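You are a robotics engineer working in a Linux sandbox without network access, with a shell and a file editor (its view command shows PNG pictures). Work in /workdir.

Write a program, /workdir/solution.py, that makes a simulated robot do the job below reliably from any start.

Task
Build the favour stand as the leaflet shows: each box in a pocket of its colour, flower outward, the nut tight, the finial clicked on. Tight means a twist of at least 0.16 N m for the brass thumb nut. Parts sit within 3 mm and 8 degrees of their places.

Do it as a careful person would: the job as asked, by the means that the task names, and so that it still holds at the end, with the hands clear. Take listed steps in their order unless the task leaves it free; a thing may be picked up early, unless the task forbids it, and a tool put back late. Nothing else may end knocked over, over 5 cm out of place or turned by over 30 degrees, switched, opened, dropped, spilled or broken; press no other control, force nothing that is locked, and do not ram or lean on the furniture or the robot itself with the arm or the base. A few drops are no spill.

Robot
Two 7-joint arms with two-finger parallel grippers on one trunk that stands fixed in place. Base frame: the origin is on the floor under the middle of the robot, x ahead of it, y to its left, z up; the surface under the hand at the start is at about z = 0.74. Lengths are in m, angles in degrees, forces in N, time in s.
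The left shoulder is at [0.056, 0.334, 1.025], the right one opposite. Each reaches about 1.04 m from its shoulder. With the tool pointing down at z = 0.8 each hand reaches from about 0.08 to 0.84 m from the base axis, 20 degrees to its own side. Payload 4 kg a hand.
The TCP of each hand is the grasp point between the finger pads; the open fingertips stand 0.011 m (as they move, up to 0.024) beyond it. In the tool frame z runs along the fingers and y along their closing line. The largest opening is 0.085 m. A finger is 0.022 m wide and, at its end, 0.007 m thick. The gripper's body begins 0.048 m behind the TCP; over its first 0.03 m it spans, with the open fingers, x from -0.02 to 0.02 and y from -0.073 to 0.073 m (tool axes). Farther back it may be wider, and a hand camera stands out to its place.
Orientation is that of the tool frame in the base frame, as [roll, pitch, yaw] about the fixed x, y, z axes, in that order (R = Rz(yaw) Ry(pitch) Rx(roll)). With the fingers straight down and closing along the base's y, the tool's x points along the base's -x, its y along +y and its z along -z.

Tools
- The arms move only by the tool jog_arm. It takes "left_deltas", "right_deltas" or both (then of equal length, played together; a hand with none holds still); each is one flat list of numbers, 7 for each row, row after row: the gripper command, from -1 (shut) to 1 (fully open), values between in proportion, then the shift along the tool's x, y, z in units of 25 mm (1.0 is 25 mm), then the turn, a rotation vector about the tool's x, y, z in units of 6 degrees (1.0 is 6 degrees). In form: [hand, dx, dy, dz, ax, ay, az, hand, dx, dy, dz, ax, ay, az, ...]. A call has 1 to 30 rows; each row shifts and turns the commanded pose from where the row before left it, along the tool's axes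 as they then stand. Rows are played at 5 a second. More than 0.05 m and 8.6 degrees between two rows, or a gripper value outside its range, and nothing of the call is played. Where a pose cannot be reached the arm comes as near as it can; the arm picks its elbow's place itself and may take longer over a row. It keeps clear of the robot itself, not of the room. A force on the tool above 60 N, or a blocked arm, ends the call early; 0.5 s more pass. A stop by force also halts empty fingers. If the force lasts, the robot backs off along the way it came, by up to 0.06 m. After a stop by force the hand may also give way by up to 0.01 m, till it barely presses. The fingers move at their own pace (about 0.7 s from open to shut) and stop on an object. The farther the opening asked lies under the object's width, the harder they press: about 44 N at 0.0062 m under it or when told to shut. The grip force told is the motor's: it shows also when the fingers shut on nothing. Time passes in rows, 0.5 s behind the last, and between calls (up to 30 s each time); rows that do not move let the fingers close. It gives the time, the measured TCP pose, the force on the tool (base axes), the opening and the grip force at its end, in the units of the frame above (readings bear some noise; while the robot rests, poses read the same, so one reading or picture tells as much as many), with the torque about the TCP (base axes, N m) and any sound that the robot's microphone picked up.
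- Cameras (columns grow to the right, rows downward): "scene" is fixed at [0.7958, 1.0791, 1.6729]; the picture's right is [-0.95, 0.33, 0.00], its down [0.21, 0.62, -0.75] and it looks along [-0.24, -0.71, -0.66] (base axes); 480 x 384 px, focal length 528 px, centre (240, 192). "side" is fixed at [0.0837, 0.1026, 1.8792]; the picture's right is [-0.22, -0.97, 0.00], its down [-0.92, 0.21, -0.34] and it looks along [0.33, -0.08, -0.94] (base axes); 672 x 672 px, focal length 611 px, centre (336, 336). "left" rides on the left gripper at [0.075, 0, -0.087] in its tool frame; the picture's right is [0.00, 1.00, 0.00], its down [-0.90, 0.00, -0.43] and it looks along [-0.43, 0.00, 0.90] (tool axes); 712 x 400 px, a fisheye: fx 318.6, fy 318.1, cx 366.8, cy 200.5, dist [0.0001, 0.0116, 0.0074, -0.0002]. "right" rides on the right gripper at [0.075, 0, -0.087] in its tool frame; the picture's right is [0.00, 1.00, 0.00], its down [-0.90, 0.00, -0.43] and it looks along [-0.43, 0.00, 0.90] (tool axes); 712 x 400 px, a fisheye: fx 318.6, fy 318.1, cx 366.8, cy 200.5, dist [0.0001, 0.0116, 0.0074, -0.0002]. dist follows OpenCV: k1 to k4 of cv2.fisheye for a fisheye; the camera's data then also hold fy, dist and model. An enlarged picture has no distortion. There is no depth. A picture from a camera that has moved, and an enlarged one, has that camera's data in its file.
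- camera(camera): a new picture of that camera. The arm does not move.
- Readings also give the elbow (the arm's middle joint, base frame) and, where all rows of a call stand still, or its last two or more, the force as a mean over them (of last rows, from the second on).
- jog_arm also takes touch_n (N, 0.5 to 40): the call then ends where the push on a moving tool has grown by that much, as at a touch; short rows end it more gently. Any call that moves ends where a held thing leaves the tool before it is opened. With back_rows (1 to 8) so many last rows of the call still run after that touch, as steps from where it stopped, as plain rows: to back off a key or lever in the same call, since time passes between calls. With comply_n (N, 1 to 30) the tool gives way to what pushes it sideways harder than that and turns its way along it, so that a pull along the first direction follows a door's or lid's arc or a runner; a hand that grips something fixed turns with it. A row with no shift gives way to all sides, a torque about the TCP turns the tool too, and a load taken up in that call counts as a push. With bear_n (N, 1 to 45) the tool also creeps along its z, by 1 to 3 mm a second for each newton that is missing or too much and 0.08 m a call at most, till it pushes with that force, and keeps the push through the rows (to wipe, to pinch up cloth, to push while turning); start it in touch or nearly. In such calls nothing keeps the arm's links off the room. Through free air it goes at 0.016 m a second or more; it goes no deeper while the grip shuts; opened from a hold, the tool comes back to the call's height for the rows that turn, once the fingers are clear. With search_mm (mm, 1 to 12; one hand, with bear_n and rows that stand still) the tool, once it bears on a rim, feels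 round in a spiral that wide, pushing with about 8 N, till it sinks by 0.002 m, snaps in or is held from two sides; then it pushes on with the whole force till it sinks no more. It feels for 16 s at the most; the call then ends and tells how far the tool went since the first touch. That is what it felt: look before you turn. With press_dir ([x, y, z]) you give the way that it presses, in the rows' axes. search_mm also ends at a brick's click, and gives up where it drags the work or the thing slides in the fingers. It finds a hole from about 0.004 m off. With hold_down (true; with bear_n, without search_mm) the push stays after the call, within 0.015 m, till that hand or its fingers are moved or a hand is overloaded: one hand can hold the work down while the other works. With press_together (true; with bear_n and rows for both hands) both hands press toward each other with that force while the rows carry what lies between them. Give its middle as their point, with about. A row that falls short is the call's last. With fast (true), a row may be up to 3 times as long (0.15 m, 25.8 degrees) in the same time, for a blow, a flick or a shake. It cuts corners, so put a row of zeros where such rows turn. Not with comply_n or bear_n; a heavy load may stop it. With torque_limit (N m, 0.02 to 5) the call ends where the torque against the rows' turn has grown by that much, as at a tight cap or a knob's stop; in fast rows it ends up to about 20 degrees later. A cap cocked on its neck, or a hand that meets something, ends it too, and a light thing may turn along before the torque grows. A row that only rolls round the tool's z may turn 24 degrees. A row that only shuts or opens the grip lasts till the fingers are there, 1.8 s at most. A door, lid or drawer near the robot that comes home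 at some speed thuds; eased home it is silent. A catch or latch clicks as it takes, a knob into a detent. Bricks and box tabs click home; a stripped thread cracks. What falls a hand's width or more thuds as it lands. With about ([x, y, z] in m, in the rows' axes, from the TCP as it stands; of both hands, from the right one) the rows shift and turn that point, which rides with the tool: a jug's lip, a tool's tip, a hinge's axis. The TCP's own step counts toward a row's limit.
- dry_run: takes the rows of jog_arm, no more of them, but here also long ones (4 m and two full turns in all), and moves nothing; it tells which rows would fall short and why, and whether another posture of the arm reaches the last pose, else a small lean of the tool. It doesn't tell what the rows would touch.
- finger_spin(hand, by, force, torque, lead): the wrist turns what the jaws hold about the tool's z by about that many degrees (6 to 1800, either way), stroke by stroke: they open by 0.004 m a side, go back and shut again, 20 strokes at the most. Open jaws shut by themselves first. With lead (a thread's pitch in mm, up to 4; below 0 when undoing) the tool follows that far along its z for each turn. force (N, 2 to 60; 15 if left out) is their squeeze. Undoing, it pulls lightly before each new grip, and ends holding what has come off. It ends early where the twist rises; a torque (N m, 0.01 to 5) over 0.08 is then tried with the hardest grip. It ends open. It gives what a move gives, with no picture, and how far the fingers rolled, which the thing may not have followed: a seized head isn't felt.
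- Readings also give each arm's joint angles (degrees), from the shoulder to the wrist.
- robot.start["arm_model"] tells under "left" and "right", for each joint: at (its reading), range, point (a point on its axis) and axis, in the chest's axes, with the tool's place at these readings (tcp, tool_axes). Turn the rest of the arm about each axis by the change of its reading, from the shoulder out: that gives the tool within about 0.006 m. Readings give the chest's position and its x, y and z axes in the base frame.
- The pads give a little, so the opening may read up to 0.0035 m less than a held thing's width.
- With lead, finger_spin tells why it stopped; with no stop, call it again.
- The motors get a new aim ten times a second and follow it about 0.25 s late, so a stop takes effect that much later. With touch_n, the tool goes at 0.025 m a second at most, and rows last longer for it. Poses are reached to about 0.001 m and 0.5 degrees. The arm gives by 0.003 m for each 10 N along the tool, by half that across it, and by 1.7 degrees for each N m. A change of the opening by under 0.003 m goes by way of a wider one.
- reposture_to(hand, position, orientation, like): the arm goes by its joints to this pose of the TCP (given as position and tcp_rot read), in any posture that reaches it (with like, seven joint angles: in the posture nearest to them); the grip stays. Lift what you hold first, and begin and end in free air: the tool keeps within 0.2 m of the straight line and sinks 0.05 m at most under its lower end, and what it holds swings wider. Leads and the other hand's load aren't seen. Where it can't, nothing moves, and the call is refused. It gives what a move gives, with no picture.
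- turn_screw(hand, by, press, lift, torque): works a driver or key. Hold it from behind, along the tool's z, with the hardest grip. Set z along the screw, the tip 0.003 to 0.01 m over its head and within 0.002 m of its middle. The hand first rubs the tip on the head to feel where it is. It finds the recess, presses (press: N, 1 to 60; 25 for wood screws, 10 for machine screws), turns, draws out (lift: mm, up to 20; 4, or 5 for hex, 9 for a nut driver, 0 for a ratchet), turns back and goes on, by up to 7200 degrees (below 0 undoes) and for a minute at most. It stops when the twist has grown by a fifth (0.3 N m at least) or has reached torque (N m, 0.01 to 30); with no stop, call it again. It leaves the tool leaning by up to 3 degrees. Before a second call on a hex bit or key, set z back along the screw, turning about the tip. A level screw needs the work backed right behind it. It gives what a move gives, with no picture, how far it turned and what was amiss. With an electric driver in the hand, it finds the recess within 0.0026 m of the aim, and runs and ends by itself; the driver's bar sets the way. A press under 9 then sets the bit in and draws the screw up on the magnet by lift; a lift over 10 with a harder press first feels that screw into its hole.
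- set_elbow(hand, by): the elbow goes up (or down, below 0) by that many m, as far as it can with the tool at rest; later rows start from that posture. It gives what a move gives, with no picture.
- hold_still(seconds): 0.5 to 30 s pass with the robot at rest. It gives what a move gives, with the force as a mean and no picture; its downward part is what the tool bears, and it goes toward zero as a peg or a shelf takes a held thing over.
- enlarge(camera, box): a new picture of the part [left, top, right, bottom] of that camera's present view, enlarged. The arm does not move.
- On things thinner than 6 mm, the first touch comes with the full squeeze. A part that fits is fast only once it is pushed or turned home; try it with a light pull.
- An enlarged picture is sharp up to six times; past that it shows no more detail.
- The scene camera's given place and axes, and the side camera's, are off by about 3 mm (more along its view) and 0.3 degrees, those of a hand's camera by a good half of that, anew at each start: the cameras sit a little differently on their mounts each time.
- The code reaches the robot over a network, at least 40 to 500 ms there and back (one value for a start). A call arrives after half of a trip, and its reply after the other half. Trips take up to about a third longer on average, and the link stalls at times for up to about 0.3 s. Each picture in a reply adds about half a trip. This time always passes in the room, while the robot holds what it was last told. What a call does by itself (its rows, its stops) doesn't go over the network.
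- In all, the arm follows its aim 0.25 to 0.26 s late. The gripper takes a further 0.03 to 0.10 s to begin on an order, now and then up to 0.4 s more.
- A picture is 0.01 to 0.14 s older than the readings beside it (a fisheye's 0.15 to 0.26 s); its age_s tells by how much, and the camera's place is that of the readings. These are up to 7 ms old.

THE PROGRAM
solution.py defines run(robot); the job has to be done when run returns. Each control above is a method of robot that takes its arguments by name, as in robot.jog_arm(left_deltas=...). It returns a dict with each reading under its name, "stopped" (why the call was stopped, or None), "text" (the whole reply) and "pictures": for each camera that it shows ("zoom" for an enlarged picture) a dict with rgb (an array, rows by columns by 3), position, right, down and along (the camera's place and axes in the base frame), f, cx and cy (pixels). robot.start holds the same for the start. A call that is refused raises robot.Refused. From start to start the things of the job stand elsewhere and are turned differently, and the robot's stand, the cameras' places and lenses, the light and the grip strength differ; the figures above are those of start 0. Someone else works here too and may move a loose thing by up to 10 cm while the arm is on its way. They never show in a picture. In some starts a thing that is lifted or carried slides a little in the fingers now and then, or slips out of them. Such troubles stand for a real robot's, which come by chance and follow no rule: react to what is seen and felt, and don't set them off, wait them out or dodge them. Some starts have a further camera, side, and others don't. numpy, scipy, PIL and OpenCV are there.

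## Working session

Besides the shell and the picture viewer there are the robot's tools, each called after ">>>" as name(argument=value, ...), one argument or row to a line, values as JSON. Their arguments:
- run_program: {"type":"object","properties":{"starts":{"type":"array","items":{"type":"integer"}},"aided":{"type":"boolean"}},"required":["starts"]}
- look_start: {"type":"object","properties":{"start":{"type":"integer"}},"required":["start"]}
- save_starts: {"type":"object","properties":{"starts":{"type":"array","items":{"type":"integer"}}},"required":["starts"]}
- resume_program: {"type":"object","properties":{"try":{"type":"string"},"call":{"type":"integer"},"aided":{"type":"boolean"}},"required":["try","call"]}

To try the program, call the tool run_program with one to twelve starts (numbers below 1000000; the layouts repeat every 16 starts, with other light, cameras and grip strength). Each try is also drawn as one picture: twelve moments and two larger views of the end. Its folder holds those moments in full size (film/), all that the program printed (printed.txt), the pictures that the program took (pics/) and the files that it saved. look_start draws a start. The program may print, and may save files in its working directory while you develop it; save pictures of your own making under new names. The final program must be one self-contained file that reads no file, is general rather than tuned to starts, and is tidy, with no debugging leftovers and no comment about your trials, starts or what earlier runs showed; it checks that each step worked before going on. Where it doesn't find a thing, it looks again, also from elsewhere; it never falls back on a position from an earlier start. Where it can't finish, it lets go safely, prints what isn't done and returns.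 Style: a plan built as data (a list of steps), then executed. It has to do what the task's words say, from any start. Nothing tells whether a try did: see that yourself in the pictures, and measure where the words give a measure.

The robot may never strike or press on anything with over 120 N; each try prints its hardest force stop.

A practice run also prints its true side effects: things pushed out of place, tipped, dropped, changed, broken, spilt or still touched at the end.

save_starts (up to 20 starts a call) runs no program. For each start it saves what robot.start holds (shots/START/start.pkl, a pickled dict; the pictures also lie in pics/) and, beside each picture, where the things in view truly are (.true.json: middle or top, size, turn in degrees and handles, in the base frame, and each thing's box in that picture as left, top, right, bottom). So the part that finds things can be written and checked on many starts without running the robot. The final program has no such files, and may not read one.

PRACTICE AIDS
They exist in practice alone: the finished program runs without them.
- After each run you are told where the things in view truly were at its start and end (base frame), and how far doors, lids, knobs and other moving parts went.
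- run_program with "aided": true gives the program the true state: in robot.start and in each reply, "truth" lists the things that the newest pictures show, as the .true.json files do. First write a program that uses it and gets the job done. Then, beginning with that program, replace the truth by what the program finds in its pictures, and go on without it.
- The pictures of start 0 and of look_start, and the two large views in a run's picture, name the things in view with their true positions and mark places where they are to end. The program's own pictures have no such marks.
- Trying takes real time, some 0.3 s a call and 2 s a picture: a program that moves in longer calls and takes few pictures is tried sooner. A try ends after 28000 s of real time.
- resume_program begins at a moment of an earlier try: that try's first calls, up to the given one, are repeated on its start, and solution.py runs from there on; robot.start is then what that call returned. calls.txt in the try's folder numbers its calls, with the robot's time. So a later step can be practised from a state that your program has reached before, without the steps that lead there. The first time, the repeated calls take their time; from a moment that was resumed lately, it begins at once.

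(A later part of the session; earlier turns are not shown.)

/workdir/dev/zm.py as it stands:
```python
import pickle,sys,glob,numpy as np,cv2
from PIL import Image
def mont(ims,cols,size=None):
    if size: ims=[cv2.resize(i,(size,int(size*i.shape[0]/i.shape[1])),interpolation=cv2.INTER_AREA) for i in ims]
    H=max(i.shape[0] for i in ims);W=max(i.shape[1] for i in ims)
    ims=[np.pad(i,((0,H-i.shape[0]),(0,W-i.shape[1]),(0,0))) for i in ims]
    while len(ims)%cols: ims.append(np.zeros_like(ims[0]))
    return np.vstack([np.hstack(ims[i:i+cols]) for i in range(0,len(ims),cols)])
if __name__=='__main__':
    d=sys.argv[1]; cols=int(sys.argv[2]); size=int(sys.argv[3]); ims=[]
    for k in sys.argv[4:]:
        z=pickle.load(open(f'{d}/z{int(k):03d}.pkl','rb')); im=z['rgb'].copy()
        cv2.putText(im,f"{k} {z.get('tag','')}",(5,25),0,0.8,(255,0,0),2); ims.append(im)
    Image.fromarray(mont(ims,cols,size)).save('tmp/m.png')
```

```bash
cd /workdir; cat > dev/lib1.py <<'E'
import numpy as np, time, pickle
from scipy.spatial.transform import Rotation as Rot
def Rz(a): return Rot.from_euler('z',a,degrees=True).as_matrix()
def Ry(a): return Rot.from_euler('y',a,degrees=True).as_matrix()
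def Rx(a): return Rot.from_euler('x',a,degrees=True).as_matrix()
DOWN=np.diag([-1.,1,-1])
CAMP=np.array([0.075,0,-0.087])
LIM=np.array([175,126,175,145,175,117,175.])
SG={'left':np.array([-1,1,1,1,1,1,1.]),'right':np.array([1,1,-1,1,-1,1,-1.])}
L1,L2,L3=0.4207,0.3144,0.3095
def wrap(a): return (a+180)%360-180
def ik(h,p,R):
    S=np.array([0.06,0.33 if h=='left' else -0.33,1.0248]); W=p-L3*R[:,2]; d=np.linalg.norm(W-S)
    if not 0.25<d<0.73: return np.zeros((0,7)),np.zeros((0,3)),np.zeros(0)
    n=(W-S)/d; up=np.array([0,0,1.])-n[2]*n; up/=np.linalg.norm(up); sd=np.cross(n,up)
    a=(L1**2+d*d-L2**2)/(2*d); hh=np.sqrt(L1**2-a*a); Q=[];Es=[];F=[]
    for ph in range(-60,61,5):
        E=S+a*n+hh*(np.cos(np.radians(ph))*up+np.sin(np.radians(ph))*sd)
        u=(E-S)/L1; f=(W-E)/L2
        t1=np.degrees(np.arctan2(u[1],u[0])); t2=np.degrees(np.arccos(u[2])); t4=np.degrees(np.arccos(u@f))
        R2=Rz(t1)@Ry(t2); g=R2.T@f; t3=np.degrees(np.arctan2(g[1],g[0]))
        M=(R2@Rz(t3)@Ry(t4)).T@R@np.diag([-1,-1,1.])
        t6=np.degrees(np.arccos(np.clip(M[2,2],-1,1))); t5=np.degrees(np.arctan2(M[1,2],M[0,2])); t7=np.degrees(np.arctan2(M[2,1],-M[2,0]))
        for w in ([t5,t6,t7],[t5+180,-t6,t7+180]):
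            q=wrap(np.array([t1,t2,t3,t4,*w]))*SG[h]
            if np.all(np.abs(q)<LIM-4): Q.append(q);Es.append(E);F.append(ph)
    return np.array(Q).reshape(-1,7),np.array(Es).reshape(-1,3),np.array(F)
class B:
    def __init__(s,robot):
        s.r=robot; s.last=robot.start; s.n=0; s.grip={h:float(np.clip(robot.start[h+'_gripper_width']/0.0425-1,-1,1)) for h in SG}
    def pose(s,h):
        return np.array(s.last[h+'_position']),Rot.from_euler('xyz',s.last[h+'_tcp_rot'],degrees=True).as_matrix()
    def rep(s,h,p,R,t0,tag=''):
        q,Q=s.pose(h)
        print(tag,h[0],'t',s.last['t'],'real %.1f'%(time.time()-t0),'err',np.round((q-p)*1e3,1),np.round(Rot.from_matrix(Q@R.T).as_rotvec(degrees=True),1),s.last['stopped'],np.round(s.last[h+'_joint angles']),s.last[h+'_contact_force'],s.last[h+'_gripper_width'])
    def rows(s,h,p,R,step=0.04,turn=8):
        p0,R0=s.pose(h)
        rv=Rot.from_matrix(R0.T@R).as_rotvec()
        n=max(1,int(np.ceil(max(np.linalg.norm(p-p0)/step,np.degrees(np.linalg.norm(rv))/turn))))
        out=[]
        for i in range(n):
            Ri=R0@Rot.from_rotvec(rv*i/n).as_matrix()
            out.append([s.grip[h],*(Ri.T@(p-p0)/n/0.025),*(np.degrees(rv)/n/6)])
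        return out
    def move(s,h,p,R,step=0.04,turn=8,fix=0,**kw):
        p=np.array(p,float)
        for k in range(fix+1):
            rows=s.rows(h,p,R,step,turn); t0=time.time()
            while rows:
                s.last=s.r.jog_arm(**{h+'_deltas':[float(x) for r in rows[:30] for x in r]},**kw); rows=rows[30:]
            s.rep(h,p,R,t0,'jog')
            if s.last['stopped']: break
    def go(s,h,p,R):
        p=np.array(p,float); Q,E,F=ik(h,p,R)
        if not len(Q): print('NO IK',h,p); return False
        cur=np.array(s.last[h+'_joint angles'])
        c=(F-(15 if h=='right' else -15))**2/100+np.maximum(0,np.abs(E[:,1])-0.5)*300+(np.maximum(0,np.abs(Q)-LIM+20)**2).sum(1)/30+np.abs(Q-cur).sum(1)/100+np.abs(Q[:,4])/50
        q=Q[np.argmin(c)]; t0=time.time()
        try: s.last=s.r.reposture_to(hand=h,position=p.tolist(),orientation=Rot.from_matrix(R).as_euler('xyz',degrees=True).tolist(),like=q.tolist())
        except s.r.Refused as e: print('REFUSED',e,np.round(q)); return False
        s.rep(h,p,R,t0,'go '+str(np.round(q))); return True
    def setgrip(s,h,g,n=1):
        s.grip[h]=g
        s.last=s.r.jog_arm(**{h+'_deltas':[g,0,0,0,0,0,0]*n})
        print('grip',g,'t',s.last['t'],s.last[h+'_gripper_width'],s.last[h+'_gripper_force'],s.last[h+'_contact_force'],s.last['stopped'])
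    def save(s,z,h,tag,r):
        p,R=s.pose(h) if h in SG else (None,None)
        z=dict(z,hand=h,tcp=p,R=R,tag=tag,read={k:v for k,v in s.last.items() if k not in('pictures','text','arm_model','truth')},truth=r.get('truth'))
        pickle.dump(z,open(f'z{s.n:03d}.pkl','wb')); s.n+=1
        return z
    def wide(s,h,tag='wide'):
        r=s.r.camera(camera=h); print('wide',s.n)
        return s.save(r['pictures'][h],h,tag,r)
    def box(s,h,box,tag=''):
        r=s.r.enlarge(camera=h,box=box); print('zoom',s.n,tag)
        return s.save(r['pictures']['zoom'],h,tag,r)
    def zoom(s,h,P,rad,tag=''):
        p,R=s.pose(h); c=p+R@CAMP
        A=R@np.array([[0,1,0],[-0.9026,0,-0.4305],[-0.4305,0,0.9026]]).T
        v=A.T@(np.array(P)-c); d=np.linalg.norm(v)
        th=np.arccos(v[2]/d); u=v[:2]/max(1e-9,np.linalg.norm(v[:2]))
        x,y=np.array([366.8,200.5])+318.4*th*(1+0.0116*th**4+0.0074*th**6)*u
        w=318.4*rad/d; wy=max(2,min(w,y,400-y))
        box=[float(np.clip(x-w,0,700)),float(np.clip(y-wy,0,390)),float(np.clip(x+w,10,712)),float(np.clip(y+wy,10,400))]
        return s.box(h,box,tag)
    def view(s,h,P,dist,yaw=0,tilt=0,off=12):
        R=Rz(yaw)@DOWN@Ry(tilt)
        a=R@Ry(off)@np.array([-0.4305,0,0.9026])
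        return s.go(h,np.array(P)-a*dist-R@CAMP,R)
E
cat dev/lib1.py > solution.py; cat >> solution.py <<'E'
def run(robot):
    b=B(robot)
    b.go('left',[0.35,0.45,1.05],Rz(-20)@DOWN)
    C=np.array([0.602,-0.021,0.76])
    for yaw,tilt,d in [(0,0,0.36),(-70,0,0.36),(-150,15,0.38),(-240,10,0.36),(30,-25,0.36),(-30,-10,0.33)]:
        if b.view('right',C,d,yaw,tilt): b.zoom('right',C,0.14,'base')
    b.zoom('right',C+[0,0,0.15],0.03,'rod')
    b.view('right',C+[0,0,0.1],0.26,30,-40)
    b.zoom('right',C+[0,0,0.15],0.03,'rod')
    b.zoom('right',C+[0,0,0.07],0.11,'rod')
    b.box('right',[20,20,692,380],'room')
    P=C+[-0.1,0,0]
    for yaw,tilt in [(0,0),(0,-25),(60,-20)]:
        if b.view('right',P,0.2,yaw,tilt): b.zoom('right',P,0.045,'pocket')
    b.go('right',[0.45,-0.25,1.0],DOWN)
    T=np.array([0.56,-0.28,0.76])
    for yaw,tilt in [(0,0),(0,-30),(-80,-10)]:
        if b.view('right',T,0.24,yaw,tilt): b.zoom('right',T,0.1,'tier')
    for nm,P in [('nut',[0.545,-0.425,0.752]),('finial',[0.465,-0.53,0.755]),('box',[0.584,-0.531,0.763]),('pillar',[0.766,-0.37,0.777]),('collar',[0.354,-0.361,0.768])]:
        for yaw,tilt in ([(0,0),(-10,-35),(-70,-25)] if nm!='collar' else [(0,0),(-100,-25),(-170,-15)]):
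            if b.view('right',P,0.24 if nm=='pillar' else 0.2,yaw,tilt): b.zoom('right',P,0.045 if nm in('box','pillar') else 0.03,nm)
    b.go('right',[0.45,-0.15,1.0],DOWN)
    for yaw in (0,-90):
        b.go('right',[0.45,-0.15,0.9],Rz(yaw)@DOWN)
        b.go('left',[0.45,0.1,0.93],Rz(-90)@DOWN@Ry(-62))
        for g in (1,-0.1,-1):
            b.setgrip('right',g)
            b.zoom('left',[0.45,-0.15,0.99],0.17,f'hand {g}')
    b.zoom('right',[0.45,-0.15,0.9],0.05,'own')
    for g in (-0.5,0,0.5,1):
        b.setgrip('right',g); b.zoom('right',[0.45,-0.15,0.9],0.06,f'own {g}')
E
```

```text
(no output)
```

>>> run_program(
  starts=[0],
)

```text
start 0: the program ran to its end; ended at 225 s after 85 calls; force stops 0; side effects: none; picture: runs/004_start0/film.png
truly, at the start (base frame, m): favour stand base middle [0.602, -0.021, 0.838], turned 88.0 degrees; upper tier middle [0.56, -0.28, 0.761], turned -90.0 degrees; long pillar middle [0.766, -0.37, 0.777], turned -177.0 degrees; short collar middle [0.354, -0.361, 0.768], turned -151.0 degrees; small blue favour box middle [0.501, 0.352, 0.771], turned 40.0 degrees; small mint favour box middle [0.326, 0.378, 0.769], turned 69.0 degrees; small blue favour box middle [0.496, 0.456, 0.767], turned 71.0 degrees; small mint favour box middle [0.496, 0.198, 0.771], turned 66.0 degrees; small blue favour box middle [0.346, 0.279, 0.771], turned -34.0 degrees; small mint favour box middle [0.426, 0.459, 0.767], turned -123.0 degrees; small blue favour box middle [0.745, 0.276, 0.763], turned -27.0 degrees; small mint favour box middle [0.621, 0.486, 0.763], turned -6.0 degrees; small pink favour box middle [0.337, 0.143, 0.771], turned 140.0 degrees; small pink favour box middle [0.419,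 0.054, 0.771], turned 46.0 degrees; small pink favour box middle [0.312, -0.195, 0.767], turned -80.0 degrees; small pink favour box middle [0.584, -0.531, 0.763], turned -135.0 degrees
truly, at the end (base frame, m): favour stand base middle [0.602, -0.021, 0.838], turned 88.0 degrees; upper tier middle [0.56, -0.28, 0.761], turned -90.0 degrees; long pillar middle [0.766, -0.37, 0.777], turned -177.0 degrees; short collar middle [0.354, -0.361, 0.768], turned -151.0 degrees; small blue favour box middle [0.501, 0.352, 0.771], turned 40.0 degrees; small mint favour box middle [0.326, 0.378, 0.769], turned 69.0 degrees; small blue favour box middle [0.496, 0.456, 0.767], turned 71.0 degrees; small mint favour box middle [0.496, 0.198, 0.771], turned 66.0 degrees; small blue favour box middle [0.346, 0.279, 0.771], turned -34.0 degrees; small mint favour box middle [0.426, 0.459, 0.767], turned -123.0 degrees; small blue favour box middle [0.745, 0.276, 0.763], turned -27.0 degrees; small mint favour box middle [0.621, 0.486, 0.763], turned -6.0 degrees; small pink favour box middle [0.337, 0.143, 0.771], turned 140.0 degrees; small pink favour box middle [0.419, 0.054, 0.771], turned 46.0 degrees; small pink favour box middle [0.312, -0.195, 0.767], turned -80.0 degrees; small pink favour box middle [0.584, -0.531, 0.763], turned -135.0 degrees
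] [-0.3, -0.4, 0.6] 0.0851
zoom 24 box
NO IK right [ 0.78497645 -0.37        0.92337168]
go [ -16.   36.  -25.   99. -119.  -23.  -63.] r t 166.6 real 1.4 err [-0.1 -0.1 -0.4] [-0.   0.2  0. ] None [ -16.   37.  -25.   98. -118.  -23.  -63.] [0.6, 0.8, 0.3] 0.0851
zoom 25 pillar
go [   5.   57.  -17.   45. -140.  -80.  -92.] r t 170.5 real 2.2 err [-0.3  0.3 -0.2] [0.  0.2 0.1] None [   5.   58.  -18.   44. -139.  -80.  -92.] [0.3, -0.6, 0.2] 0.0851
zoom 26 pillar
go [ -44.   24.  -50.  123. -154.  -44.  -23.] r t 174.9 real 2.2 err [ 0.3 -0.5 -0.3] [-0.  -0.1 -0.3] None [ -44.   25.  -50.  122. -152.  -44.  -24.] [1.0, 0.2, -0.9] 0.0851
zoom 27 collar
go [ -6.  25. -34. 122.  40.  60.  25.] r t 186.2 real 5.0 err [-0.3 -0.2 -0.5] [ 0.   0.3 -0.1] None [ -5.  26. -33. 121.  40.  60.  25.] [0.9, -0.9, -0.2] 0.0851
zoom 28 collar
go [-27.  26. -33. 115.  18.  59.  -6.] r t 188.8 real 2.0 err [-0.5 -0.3  0.2] [ 0.   0.  -0.1] None [-26.  26. -31. 114.  17.  59.  -5.] [0.0, -0.2, -0.2] 0.0851
zoom 29 collar
go [ -0.  22. -36.  92.  13.  70. 142.] r t 197.2 real 6.0 err [-0.2  0.2  0. ] [ 0.   0.2 -0.2] None [ -1.  23. -37.  91.  14.  71. 142.] [-0.6, 0.2, 0.4] 0.0851
go [  4.  28. -30. 102.  17.  54. 139.] r t 198.8 real 1.5 err [-0.2  0.1 -0.3] [-0.2 -0.1 -0.2] None [  3.  30. -32. 102.  19.  54. 137.] [0.0, -0.2, 0.7] 0.0851
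go [-23.  40. -24. 117. -64.  54. -34.] l t 205.4 real 4.3 err [-0.7  0.  -0.1] [-0.   0.3  0.3] None [-23.  40. -23. 116. -64.  55. -34.] [-0.3, -0.1, 0.4] 0.0851
grip 1 t 206.2 0.0851 0.0 [0.1, -0.4, 0.2] None
zoom 30 hand 1
grip -0.1 t 207.6 0.0381 0.0 [0.2, -0.3, -0.3] None
zoom 31 hand -0.1
grip -1 t 209.0 0.0 33.9 [-0.3, -0.4, -0.5] None
zoom 32 hand -1
go [  4.  28. -30. 102.  17.  54.  49.] r t 214.5 real 4.0 err [-0.1  0.  -0.2] [-0.1  0.1  0.3] None [  5.  29. -28. 102.  16.  54.  50.] [-1.2, -0.5, 0.3] 0.0
go [-23.  40. -24. 117. -64.  54. -34.] l t 215.3 real 0.6 err [-0.4  0.3  0.2] [-0.   0.2  0.3] None [-23.  40. -23. 116. -64.  55. -34.] [-0.1, 1.1, -0.1] 0.0851
grip 1 t 217.0 0.085 0.0 [0.4, 0.2, -0.3] None
zoom 33 hand 1
grip -0.1 t 218.4 0.0379 0.0 [-0.3, -0.1, 0.1] None
zoom 34 hand -0.1
grip -1 t 219.8 0.0 35.4 [-0.2, 0.5, -0.2] None
zoom 35 hand -1
zoom 36 own
grip -0.5 t 221.4 0.0208 0.1 [0.5, -0.6, 0.1] None
zoom 37 own -0.5
grip 0 t 222.6 0.0428 0.0 [-0.8, -0.5, 0.1] None
zoom 38 own 0
grip 0.5 t 223.8 0.0641 0.0 [0.0, -0.4, -1.2] None
zoom 39 own 0.5
grip 1 t 225.0 0.0846 0.0 [0.2, 0.1, -0.4] None
zoom 40 own 1
```

```bash
cd /workdir; cut -c1-210 $(ls -d runs/*|tail -1)/printed.txt | sed 's/  */ /g; s/\. / /g' | grep -v '^zoom'
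```

```text
go [ -98 10 -87 104 11 75 -151.] l t 15.6 real 7.6 err [ 0.2 -0.1 0 ] [ 0.1 -0.1 -0.2] None [ -88 9 -74 103 9 74 -147.] [-0.3, 0.9, 0.2] 0.0851
go [ 24 47 -19 41 13 93 144.] r t 18.2 real 1.5 err [ 0.1 0.6 -0.6] [-0 0.2 0.1] None [ 24 48 -19 40 14 94 144.] [-0.5, 1.3, 0.2] 0.0851
go [ 25 49 -18 37 13 95 74.] r t 22.7 real 2.2 err [ 0.1 -0.1 -0.1] [-0.1 0.2 0.3] None [ 26 49 -16 36 12 96 75.] [-0.3, 0.0, 0.8] 0.0851
go [ 17 26 -20 78 11 63 -8.] r t 27.8 real 2.4 err [ 0.2 -0.1 0.1] [-0.1 0.1 0.1] None [ 18 26 -19 77 10 63 -7.] [0.0, 0.3, -0.6] 0.0851
go [ 33 49 -18 37 23 97 -102.] r t 33.6 real 3.2 err [-0.1 0.7 -0.3] [0.1 0.2 0.1] None [ 33 50 -18 36 23 97 -102.] [0.0, -0.2, 0.7] 0.0851
go [ -5 18 -44 106 24 38 158.] r t 47.6 real 7.4 err [-0.1 0.2 -0.1] [ 0.1 0.3 -0.2] None [ -5 20 -44 105 26 38 158.] [-0.4, 0.3, 1.0] 0.0851
go [ 28 41 -21 59 24 79 102.] r t 51.4 real 1.9 err [ 0 -0 -0.4] [0.1 0 0.2] None [ 28 42 -22 59 25 79 102.] [0.0, 0.1, 0.3] 0.0851
go [ -0 14 -36 118 45 14 138.] r t 55.9 real 2.1 err [-0.1 -0.3 0.1] [-0.1 -0.2 -0 ] None [ 0 16 -36 117 46 14 137.] [-0.1, 0.0, -0.1] 0.0851
go [ 22 45 -21 76 16 62 135.] r t 59.7 real 2.0 err [ 0.3 0.2 -0.4] [ 0 0.1 -0 ] None [ 22 46 -21 75 17 62 135.] [-0.7, -0.5, 0.3] 0.0851
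go [ 28 33 -27 108 58 40 85.] r t 63.2 real 2.1 err [0.3 0.1 0.6] [-0.1 0.1 0.2] None [ 28 34 -27 107 58 40 86.] [-0.3, 0.3, 0.0] 0.0851
go [ 16 32 -18 104 -1 27 -150.] r t 75.8 real 6.4 err [-0 0.4 -0.4] [0 0.1 0.2] None [ 18 32 -15 104 -5 27 -145.] [-0.2, -0.7, -0.7] 0.0851
go [-20 18 -42 98 13 69 155.] r t 91.9 real 8.1 err [-0.3 0 0.1] [ 0.2 -0 -0.2] None [-20 20 -42 97 14 69 154.] [-0.1, -0.7, -0.5] 0.0851
go [-12 39 -31 83 21 64 158.] r t 93.7 real 1.2 err [-0.2 0.7 -0.3] [ 0.1 -0 -0.2] None [-12 40 -31 82 22 64 157.] [-0.3, 0.1, -0.3] 0.0851
go [-23 21 -41 130 81 20 92.] r t 98.0 real 2.2 err [-0.4 -0.1 -0 ] [ 0 -0.1 0.1] None [-22 22 -40 129 82 20 92.] [-0.2, 1.4, -0.4] 0.0851
go [ -3 35 -25 88 27 64 69.] r t 101.7 real 1.7 err [0.2 0.4 0.8] [ 0 -0.2 -0.1] None [ -2 36 -24 87 27 63 69.] [-0.9, 0.4, -0.2] 0.0851
go [-34 46 -42 86 33 61 164.] r t 107.5 real 2.5 err [ 0.5 -0.3 -0.2] [-0.1 0 -0.2] None [-35 48 -44 85 36 62 163.] [-0.4, 0.2, 0.8] 0.0851
go [-43 30 -41 136 132 24 53.] r t 114.1 real 3.7 err [0.5 0.1 0.5] [-0.4 -0.1 -0.1] None [-43 32 -41 135 131 26 55.] [0.4, 0.2, 0.3] 0.0851
go [-11 35 -26 106 54 51 62.] r t 119.1 real 2.7 err [ 0.1 -0.2 0 ] [-0.2 -0.2 -0.2] None [-11 36 -25 105 54 51 62.] [0.3, 0.1, -0.4] 0.0851
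go [ -30 34 -8 96 6 50 -161.] r t 131.1 real 6.1 err [ 0.2 0.2 -0.4] [-0 0.2 0.2] None [ -27 34 -4 96 3 50 -157.] [0.0, -0.8, 0.3] 0.0851
go [ -67 26 -34 141 9 -14 -160.] r t 135.3 real 1.9 err [-0.1 0.6 -0.2] [-0.1 -0.2 0.1] None [ -68 27 -35 140 6 -14 -156.] [-0.7, 0.9, 0.5] 0.0851
go [ -32 28 -31 120 -117 -42 -115.] r t 142.5 real 3.9 err [ 0.2 0.2 -0.1] [-0.1 -0 0.1] None [ -30 29 -28 120 -118 -41 -115.] [0.3, -0.3, -0.7] 0.0851
go [ -33 48 -26 69 -159 -67 6.] r t 149.5 real 3.9 err [ 0.1 -0.2 0.1] [-0.1 0 -0.1] None [ -33 50 -28 68 -157 -67 5.] [0.5, -0.7, -1.1] 0.0851
go [ -49 31 -29 123 -44 -6 -117.] r t 158.5 real 3.8 err [-0.2 0.2 0 ] [ 0.2 -0.2 -0.1] None [ -50 32 -30 122 -44 -7 -116.] [-0.1, 0.4, 0.2] 0.0851
go [ -23 38 -24 97 -128 -50 -101.] r t 163.7 real 2.5 err [ 0.1 -0.1 0.3] [ 0.1 0 -0 ] None [ -22 38 -23 96 -128 -49 -101.] [-0.3, -0.4, 0.6] 0.0851
NO IK right [ 0.78497645 -0.37 0.92337168]
go [ -16 36 -25 99 -119 -23 -63.] r t 166.6 real 1.4 err [-0.1 -0.1 -0.4] [-0 0.2 0 ] None [ -16 37 -25 98 -118 -23 -63.] [0.6, 0.8, 0.3] 0.0851
go [ 5 57 -17 45 -140 -80 -92.] r t 170.5 real 2.2 err [-0.3 0.3 -0.2] [0 0.2 0.1] None [ 5 58 -18 44 -139 -80 -92.] [0.3, -0.6, 0.2] 0.0851
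go [ -44 24 -50 123 -154 -44 -23.] r t 174.9 real 2.2 err [ 0.3 -0.5 -0.3] [-0 -0.1 -0.3] None [ -44 25 -50 122 -152 -44 -24.] [1.0, 0.2, -0.9] 0.0851
go [ -6 25 -34 122 40 60 25.] r t 186.2 real 5.0 err [-0.3 -0.2 -0.5] [ 0 0.3 -0.1] None [ -5 26 -33 121 40 60 25.] [0.9, -0.9, -0.2] 0.0851
go [-27 26 -33 115 18 59 -6.] r t 188.8 real 2.0 err [-0.5 -0.3 0.2] [ 0 0 -0.1] None [-26 26 -31 114 17 59 -5.] [0.0, -0.2, -0.2] 0.0851
go [ -0 22 -36 92 13 70 142.] r t 197.2 real 6.0 err [-0.2 0.2 0 ] [ 0 0.2 -0.2] None [ -1 23 -37 91 14 71 142.] [-0.6, 0.2, 0.4] 0.0851
go [ 4 28 -30 102 17 54 139.] r t 198.8 real 1.5 err [-0.2 0.1 -0.3] [-0.2 -0.1 -0.2] None [ 3 30 -32 102 19 54 137.] [0.0, -0.2, 0.7] 0.0851
go [-23 40 -24 117 -64 54 -34.] l t 205.4 real 4.3 err [-0.7 0 -0.1] [-0 0.3 0.3] None [-23 40 -23 116 -64 55 -34.] [-0.3, -0.1, 0.4] 0.0851
grip 1 t 206.2 0.0851 0.0 [0.1, -0.4, 0.2] None
grip -0.1 t 207.6 0.0381 0.0 [0.2, -0.3, -0.3] None
grip -1 t 209.0 0.0 33.9 [-0.3, -0.4, -0.5] None
go [ 4 28 -30 102 17 54 49.] r t 214.5 real 4.0 err [-0.1 0 -0.2] [-0.1 0.1 0.3] None [ 5 29 -28 102 16 54 50.] [-1.2, -0.5, 0.3] 0.0
go [-23 40 -24 117 -64 54 -34.] l t 215.3 real 0.6 err [-0.4 0.3 0.2] [-0 0.2 0.3] None [-23 40 -23 116 -64 55 -34.] [-0.1, 1.1, -0.1] 0.0851
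grip 1 t 217.0 0.085 0.0 [0.4, 0.2, -0.3] None
grip -0.1 t 218.4 0.0379 0.0 [-0.3, -0.1, 0.1] None
grip -1 t 219.8 0.0 35.4 [-0.2, 0.5, -0.2] None
grip -0.5 t 221.4 0.0208 0.1 [0.5, -0.6, 0.1] None
grip 0 t 222.6 0.0428 0.0 [-0.8, -0.5, 0.1] None
grip 0.5 t 223.8 0.0641 0.0 [0.0, -0.4, -1.2] None
grip 1 t 225.0 0.0846 0.0 [0.2, 0.1, -0.4] None
```

```bash
cd /workdir; python3 dev/zm.py runs/004_start0 4 480 0 4 8 9 10 11 12 14 17 19 20 21; cp tmp/m.png tmp/m1.png; python3 dev/zm.py runs/004_start0 4 480 22 23 24 25 27 28 30 31 33 34 36 38
```

```text
(no output)
```

View /workdir/tmp/m1.png

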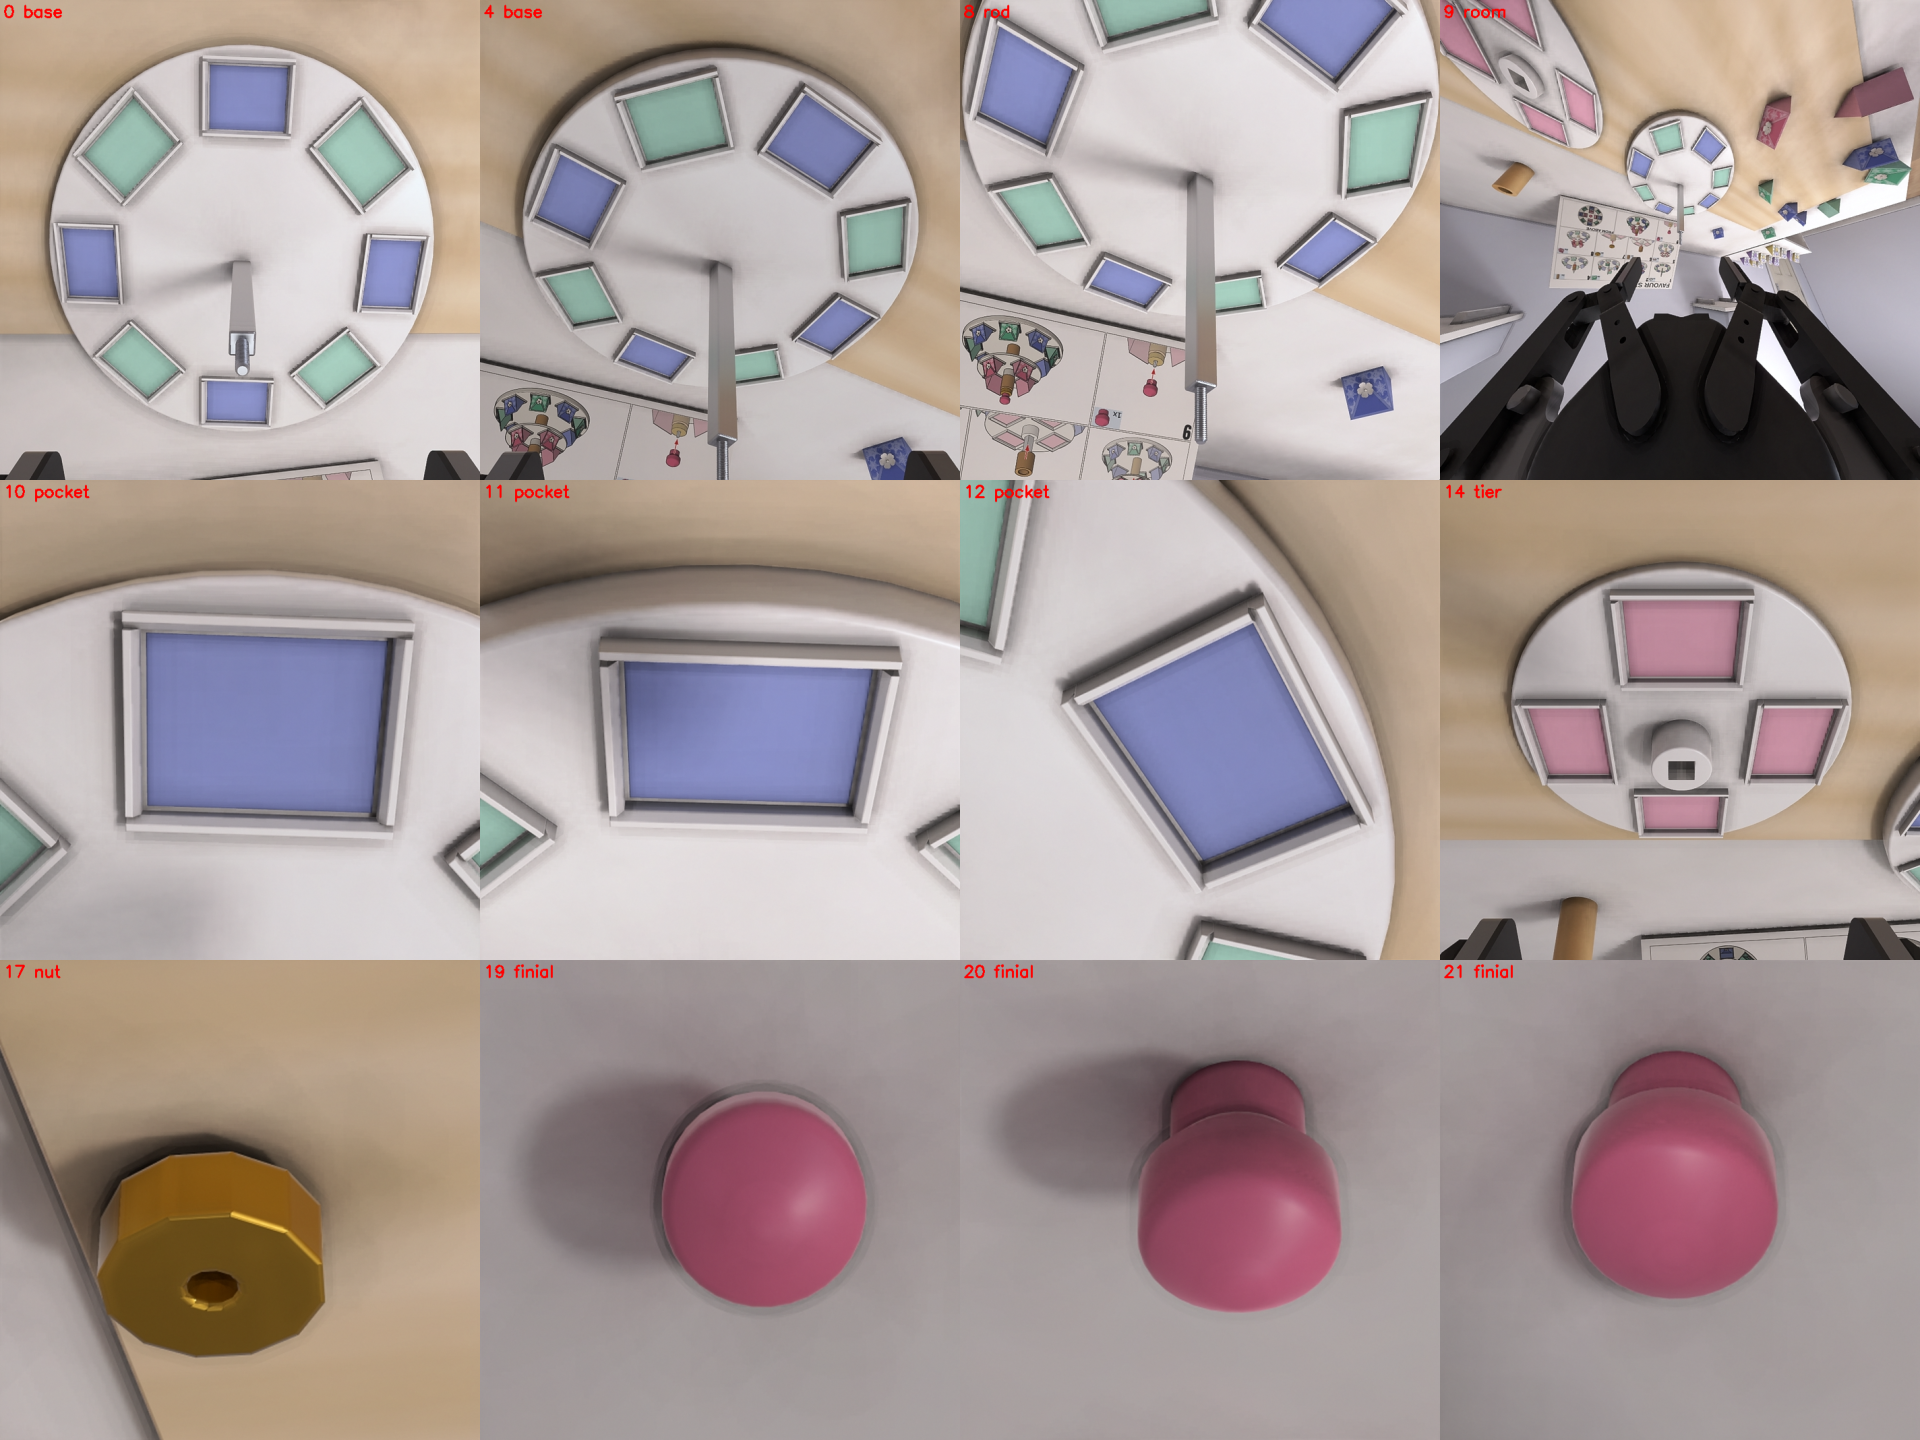

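View /workdir/tmp/m.png

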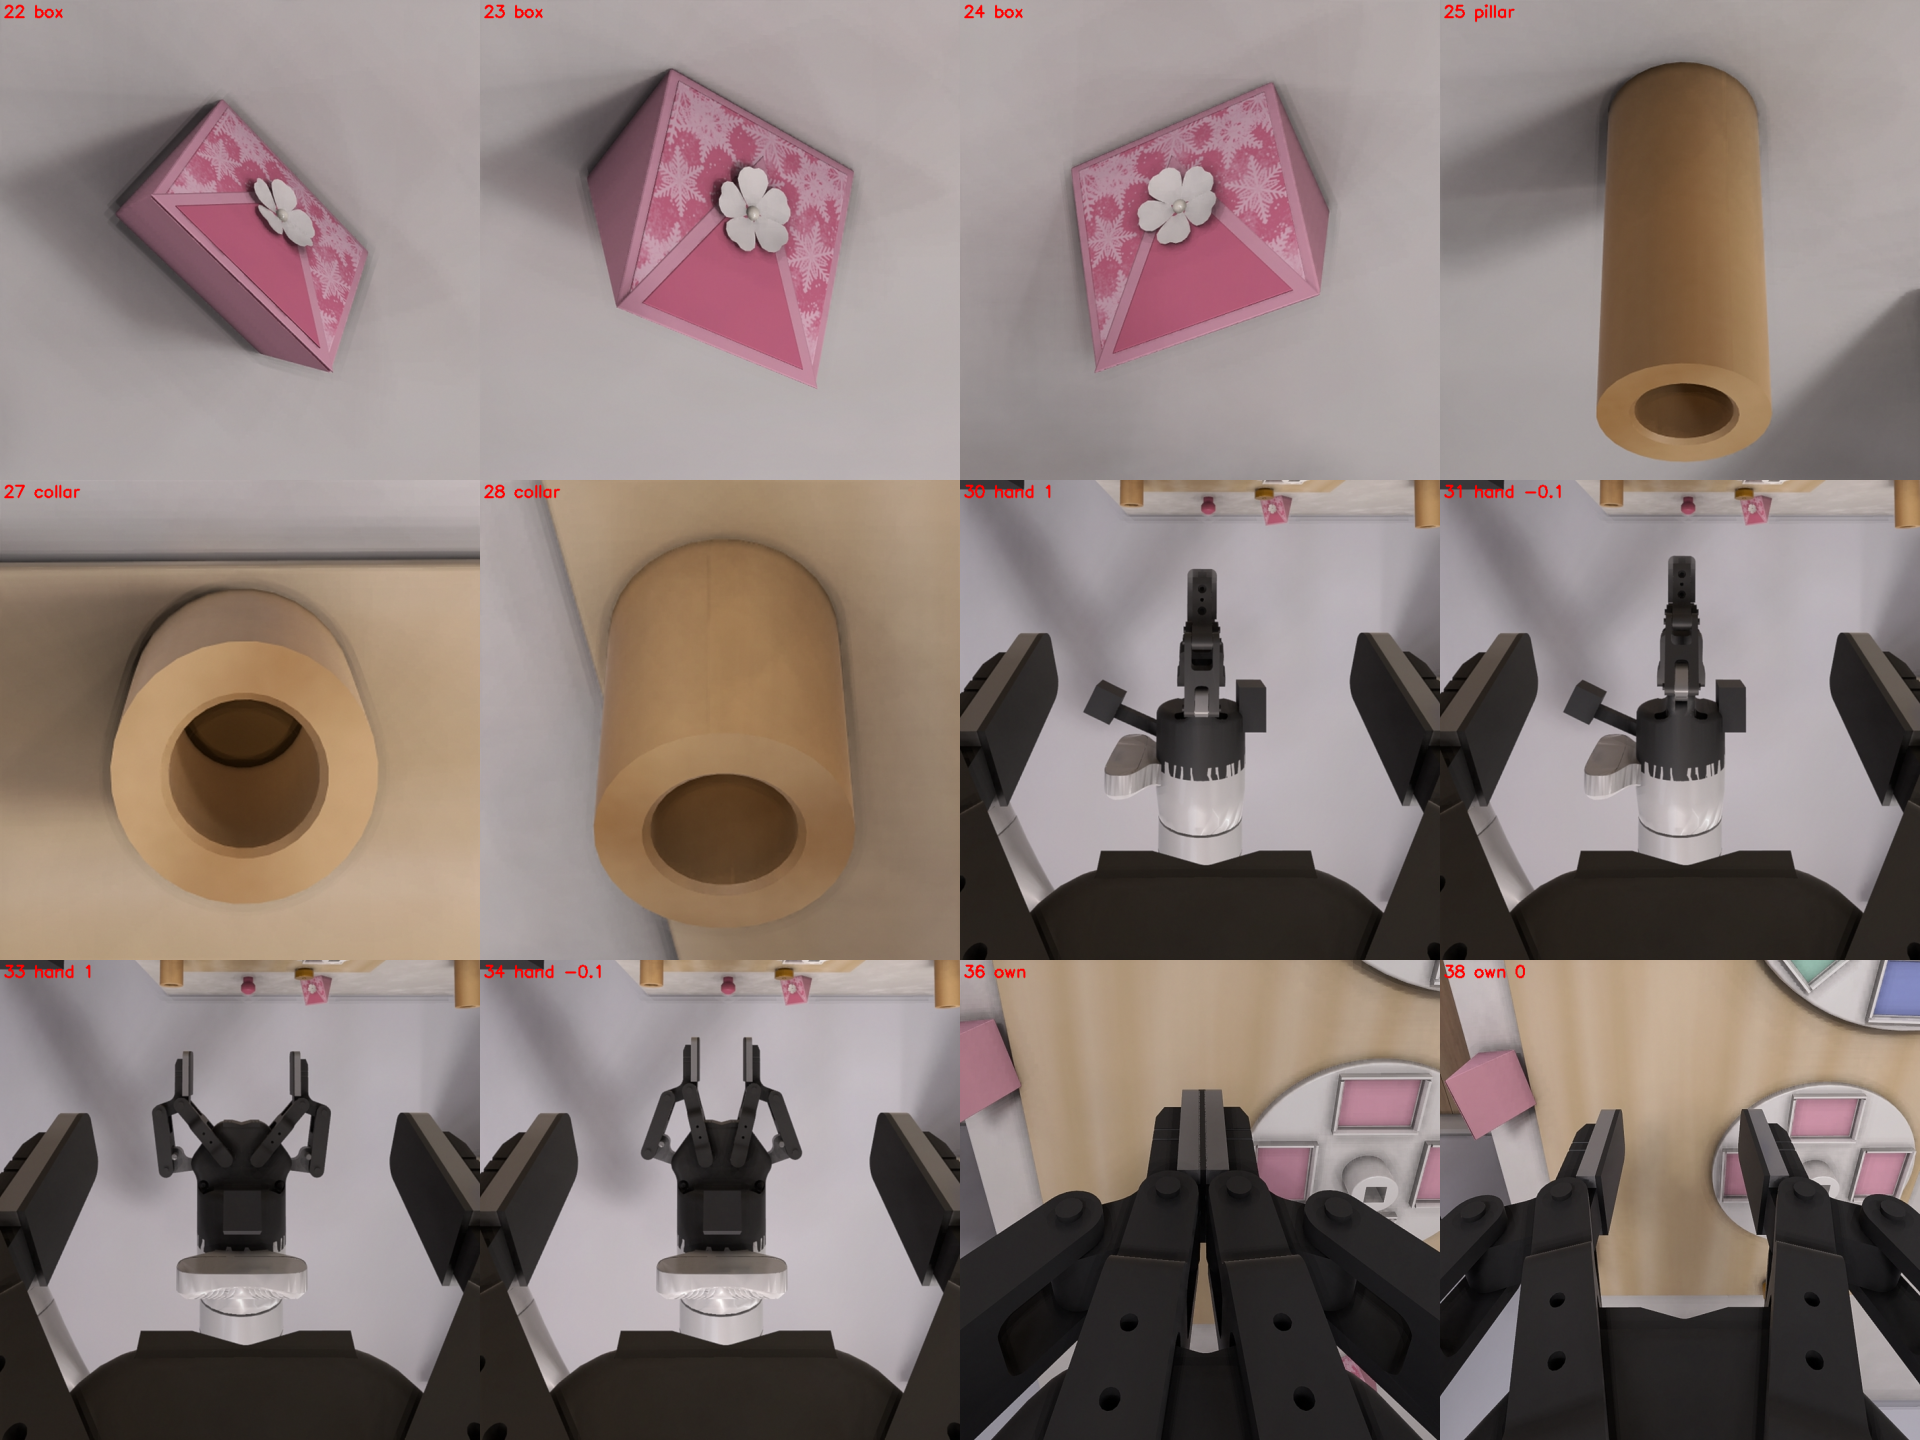

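```bash
cd /workdir; cat > dev/vz.py <<'E'
import pickle,numpy as np,cv2
from PIL import Image
from zm import mont
np.set_printoptions(precision=4,suppress=True,linewidth=170)
def Z(d,k): return pickle.load(open(f'/workdir/runs/{d}/z{k:03d}.pkl','rb'))
def proj(z,P):
    v=(np.asarray(P)-z['position'])@np.array([z['right'],z['down'],z['along']]).T
    if z.get('model')=='fisheye':
        r=np.hypot(v[...,0],v[...,1])+1e-12; th=np.arctan2(r,v[...,2]); k=z['dist']
        s=th*(1+k[0]*th**2+k[1]*th**4+k[2]*th**6+k[3]*th**8)/r
        return np.stack([z['f']*s*v[...,0]+z['cx'],z['fy']*s*v[...,1]+z['cy']],-1)
    return z['f']*v[...,:2]/v[...,2:]+[z['cx'],z['cy']]
def rect(z,O,U,V,ur,vr,res,grid,gamma=1,half=0.5):
    u=np.arange(ur[0],ur[1],res); v=np.arange(vr[0],vr[1],res)
    P=np.array(O)+u[None,:,None]*np.array(U)+v[:,None,None]*np.array(V)
    m=(proj(z,P)-half).astype(np.float32)
    im=cv2.remap(z['rgb'],m[...,0],m[...,1],cv2.INTER_LINEAR)
    im=(255*(im/255)**gamma).astype(np.uint8); ov=im.copy()
    for g in np.arange(np.ceil(ur[0]/grid),ur[1]/grid):
        x=int(round((g*grid-ur[0])/res)); cv2.line(ov,(x,0),(x,9999),(255,0,0),1); cv2.putText(im,f'{g*grid*1e3:.0f}',(x+1,10),0,0.35,(0,0,255),1)
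    for g in np.arange(np.ceil(vr[0]/grid),vr[1]/grid):
        y=int(round((g*grid-vr[0])/res)); cv2.line(ov,(0,y),(9999,y),(255,0,0),1); cv2.putText(im,f'{g*grid*1e3:.0f}',(0,y-1),0,0.35,(0,0,255),1)
    return cv2.addWeighted(im,0.75,ov,0.25,0)
def show(ims,cols,size=None,name='m'): Image.fromarray(mont(ims,cols,size)).save(f'/workdir/tmp/{name}.png')
E
cat > tmp/a.py <<'E'
import sys; sys.path.insert(0,'dev')
from vz import *
from scipy.spatial.transform import Rotation as Rot
ims=[]
for k,ax in ((31,0),(33,1),(34,1)):
    z=Z('004_start0',k); r=z['read']; p=np.array(r['right_position']); R=Rot.from_euler('xyz',r['right_tcp_rot'],degrees=True).as_matrix()
    ims.append(rect(z,p,R[:,ax],R[:,2],(-0.11,0.11),(-0.21,0.04),0.0004,0.01,0.6))
show(ims,3)
E
python3 tmp/a.py
```

```text
(no output)
```

View /workdir/tmp/m.png

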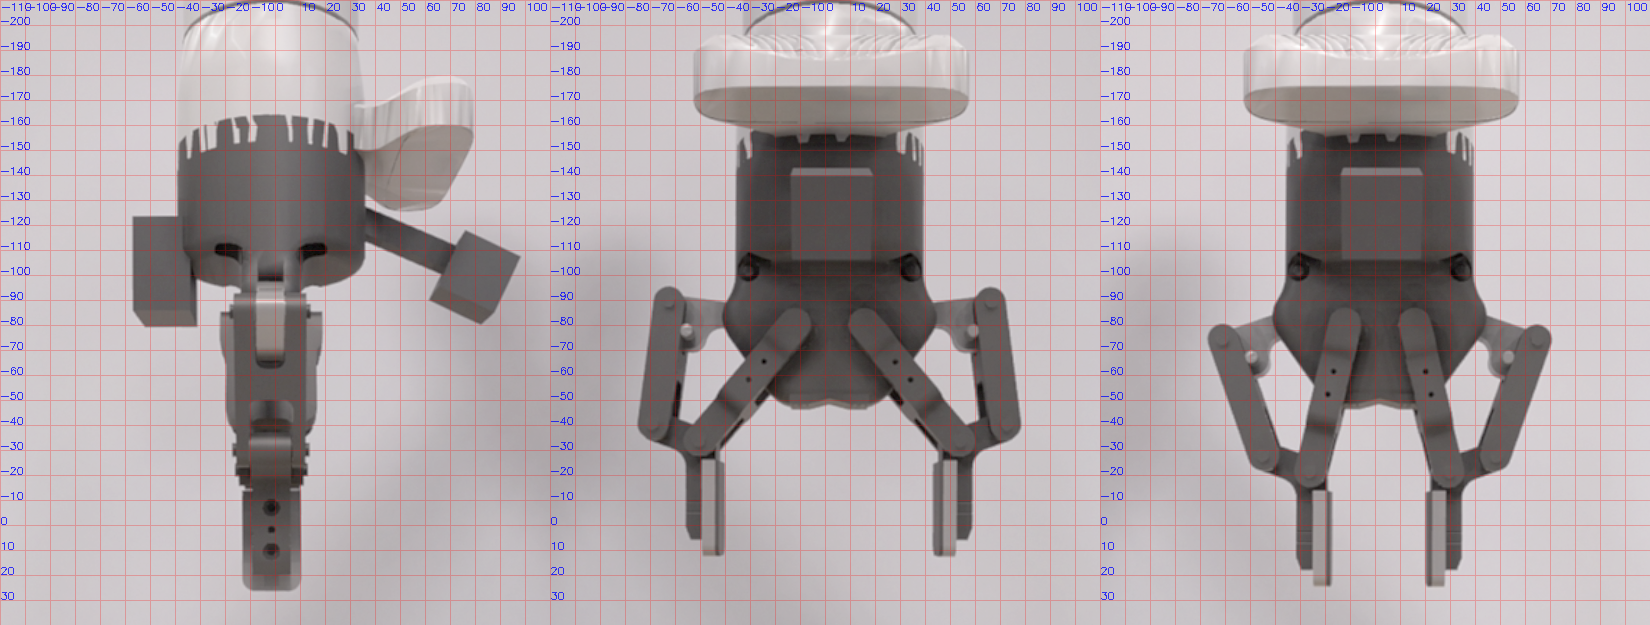

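```bash
cd /workdir; cat > tmp/a.py <<'E'
import sys; sys.path.insert(0,'dev')
from vz import *
ims=[]
for k in (0,1,2,5,6,8,9,10,11,12,13,14):
    s=pickle.load(open(f'shots/{k}/start.pkl','rb'))['pictures']['side']
    im=rect(s,[0,0,0.74],[0,-1,0],[-1,0,0],(-0.8,0.9),(-1.25,-0.1),0.0027,0.1); cv2.putText(im,str(k),(30,40),0,1,(0,0,0),2)
    ims.append(im)
show(ims,3)
E
python3 tmp/a.py
```

```text
(no output)
```

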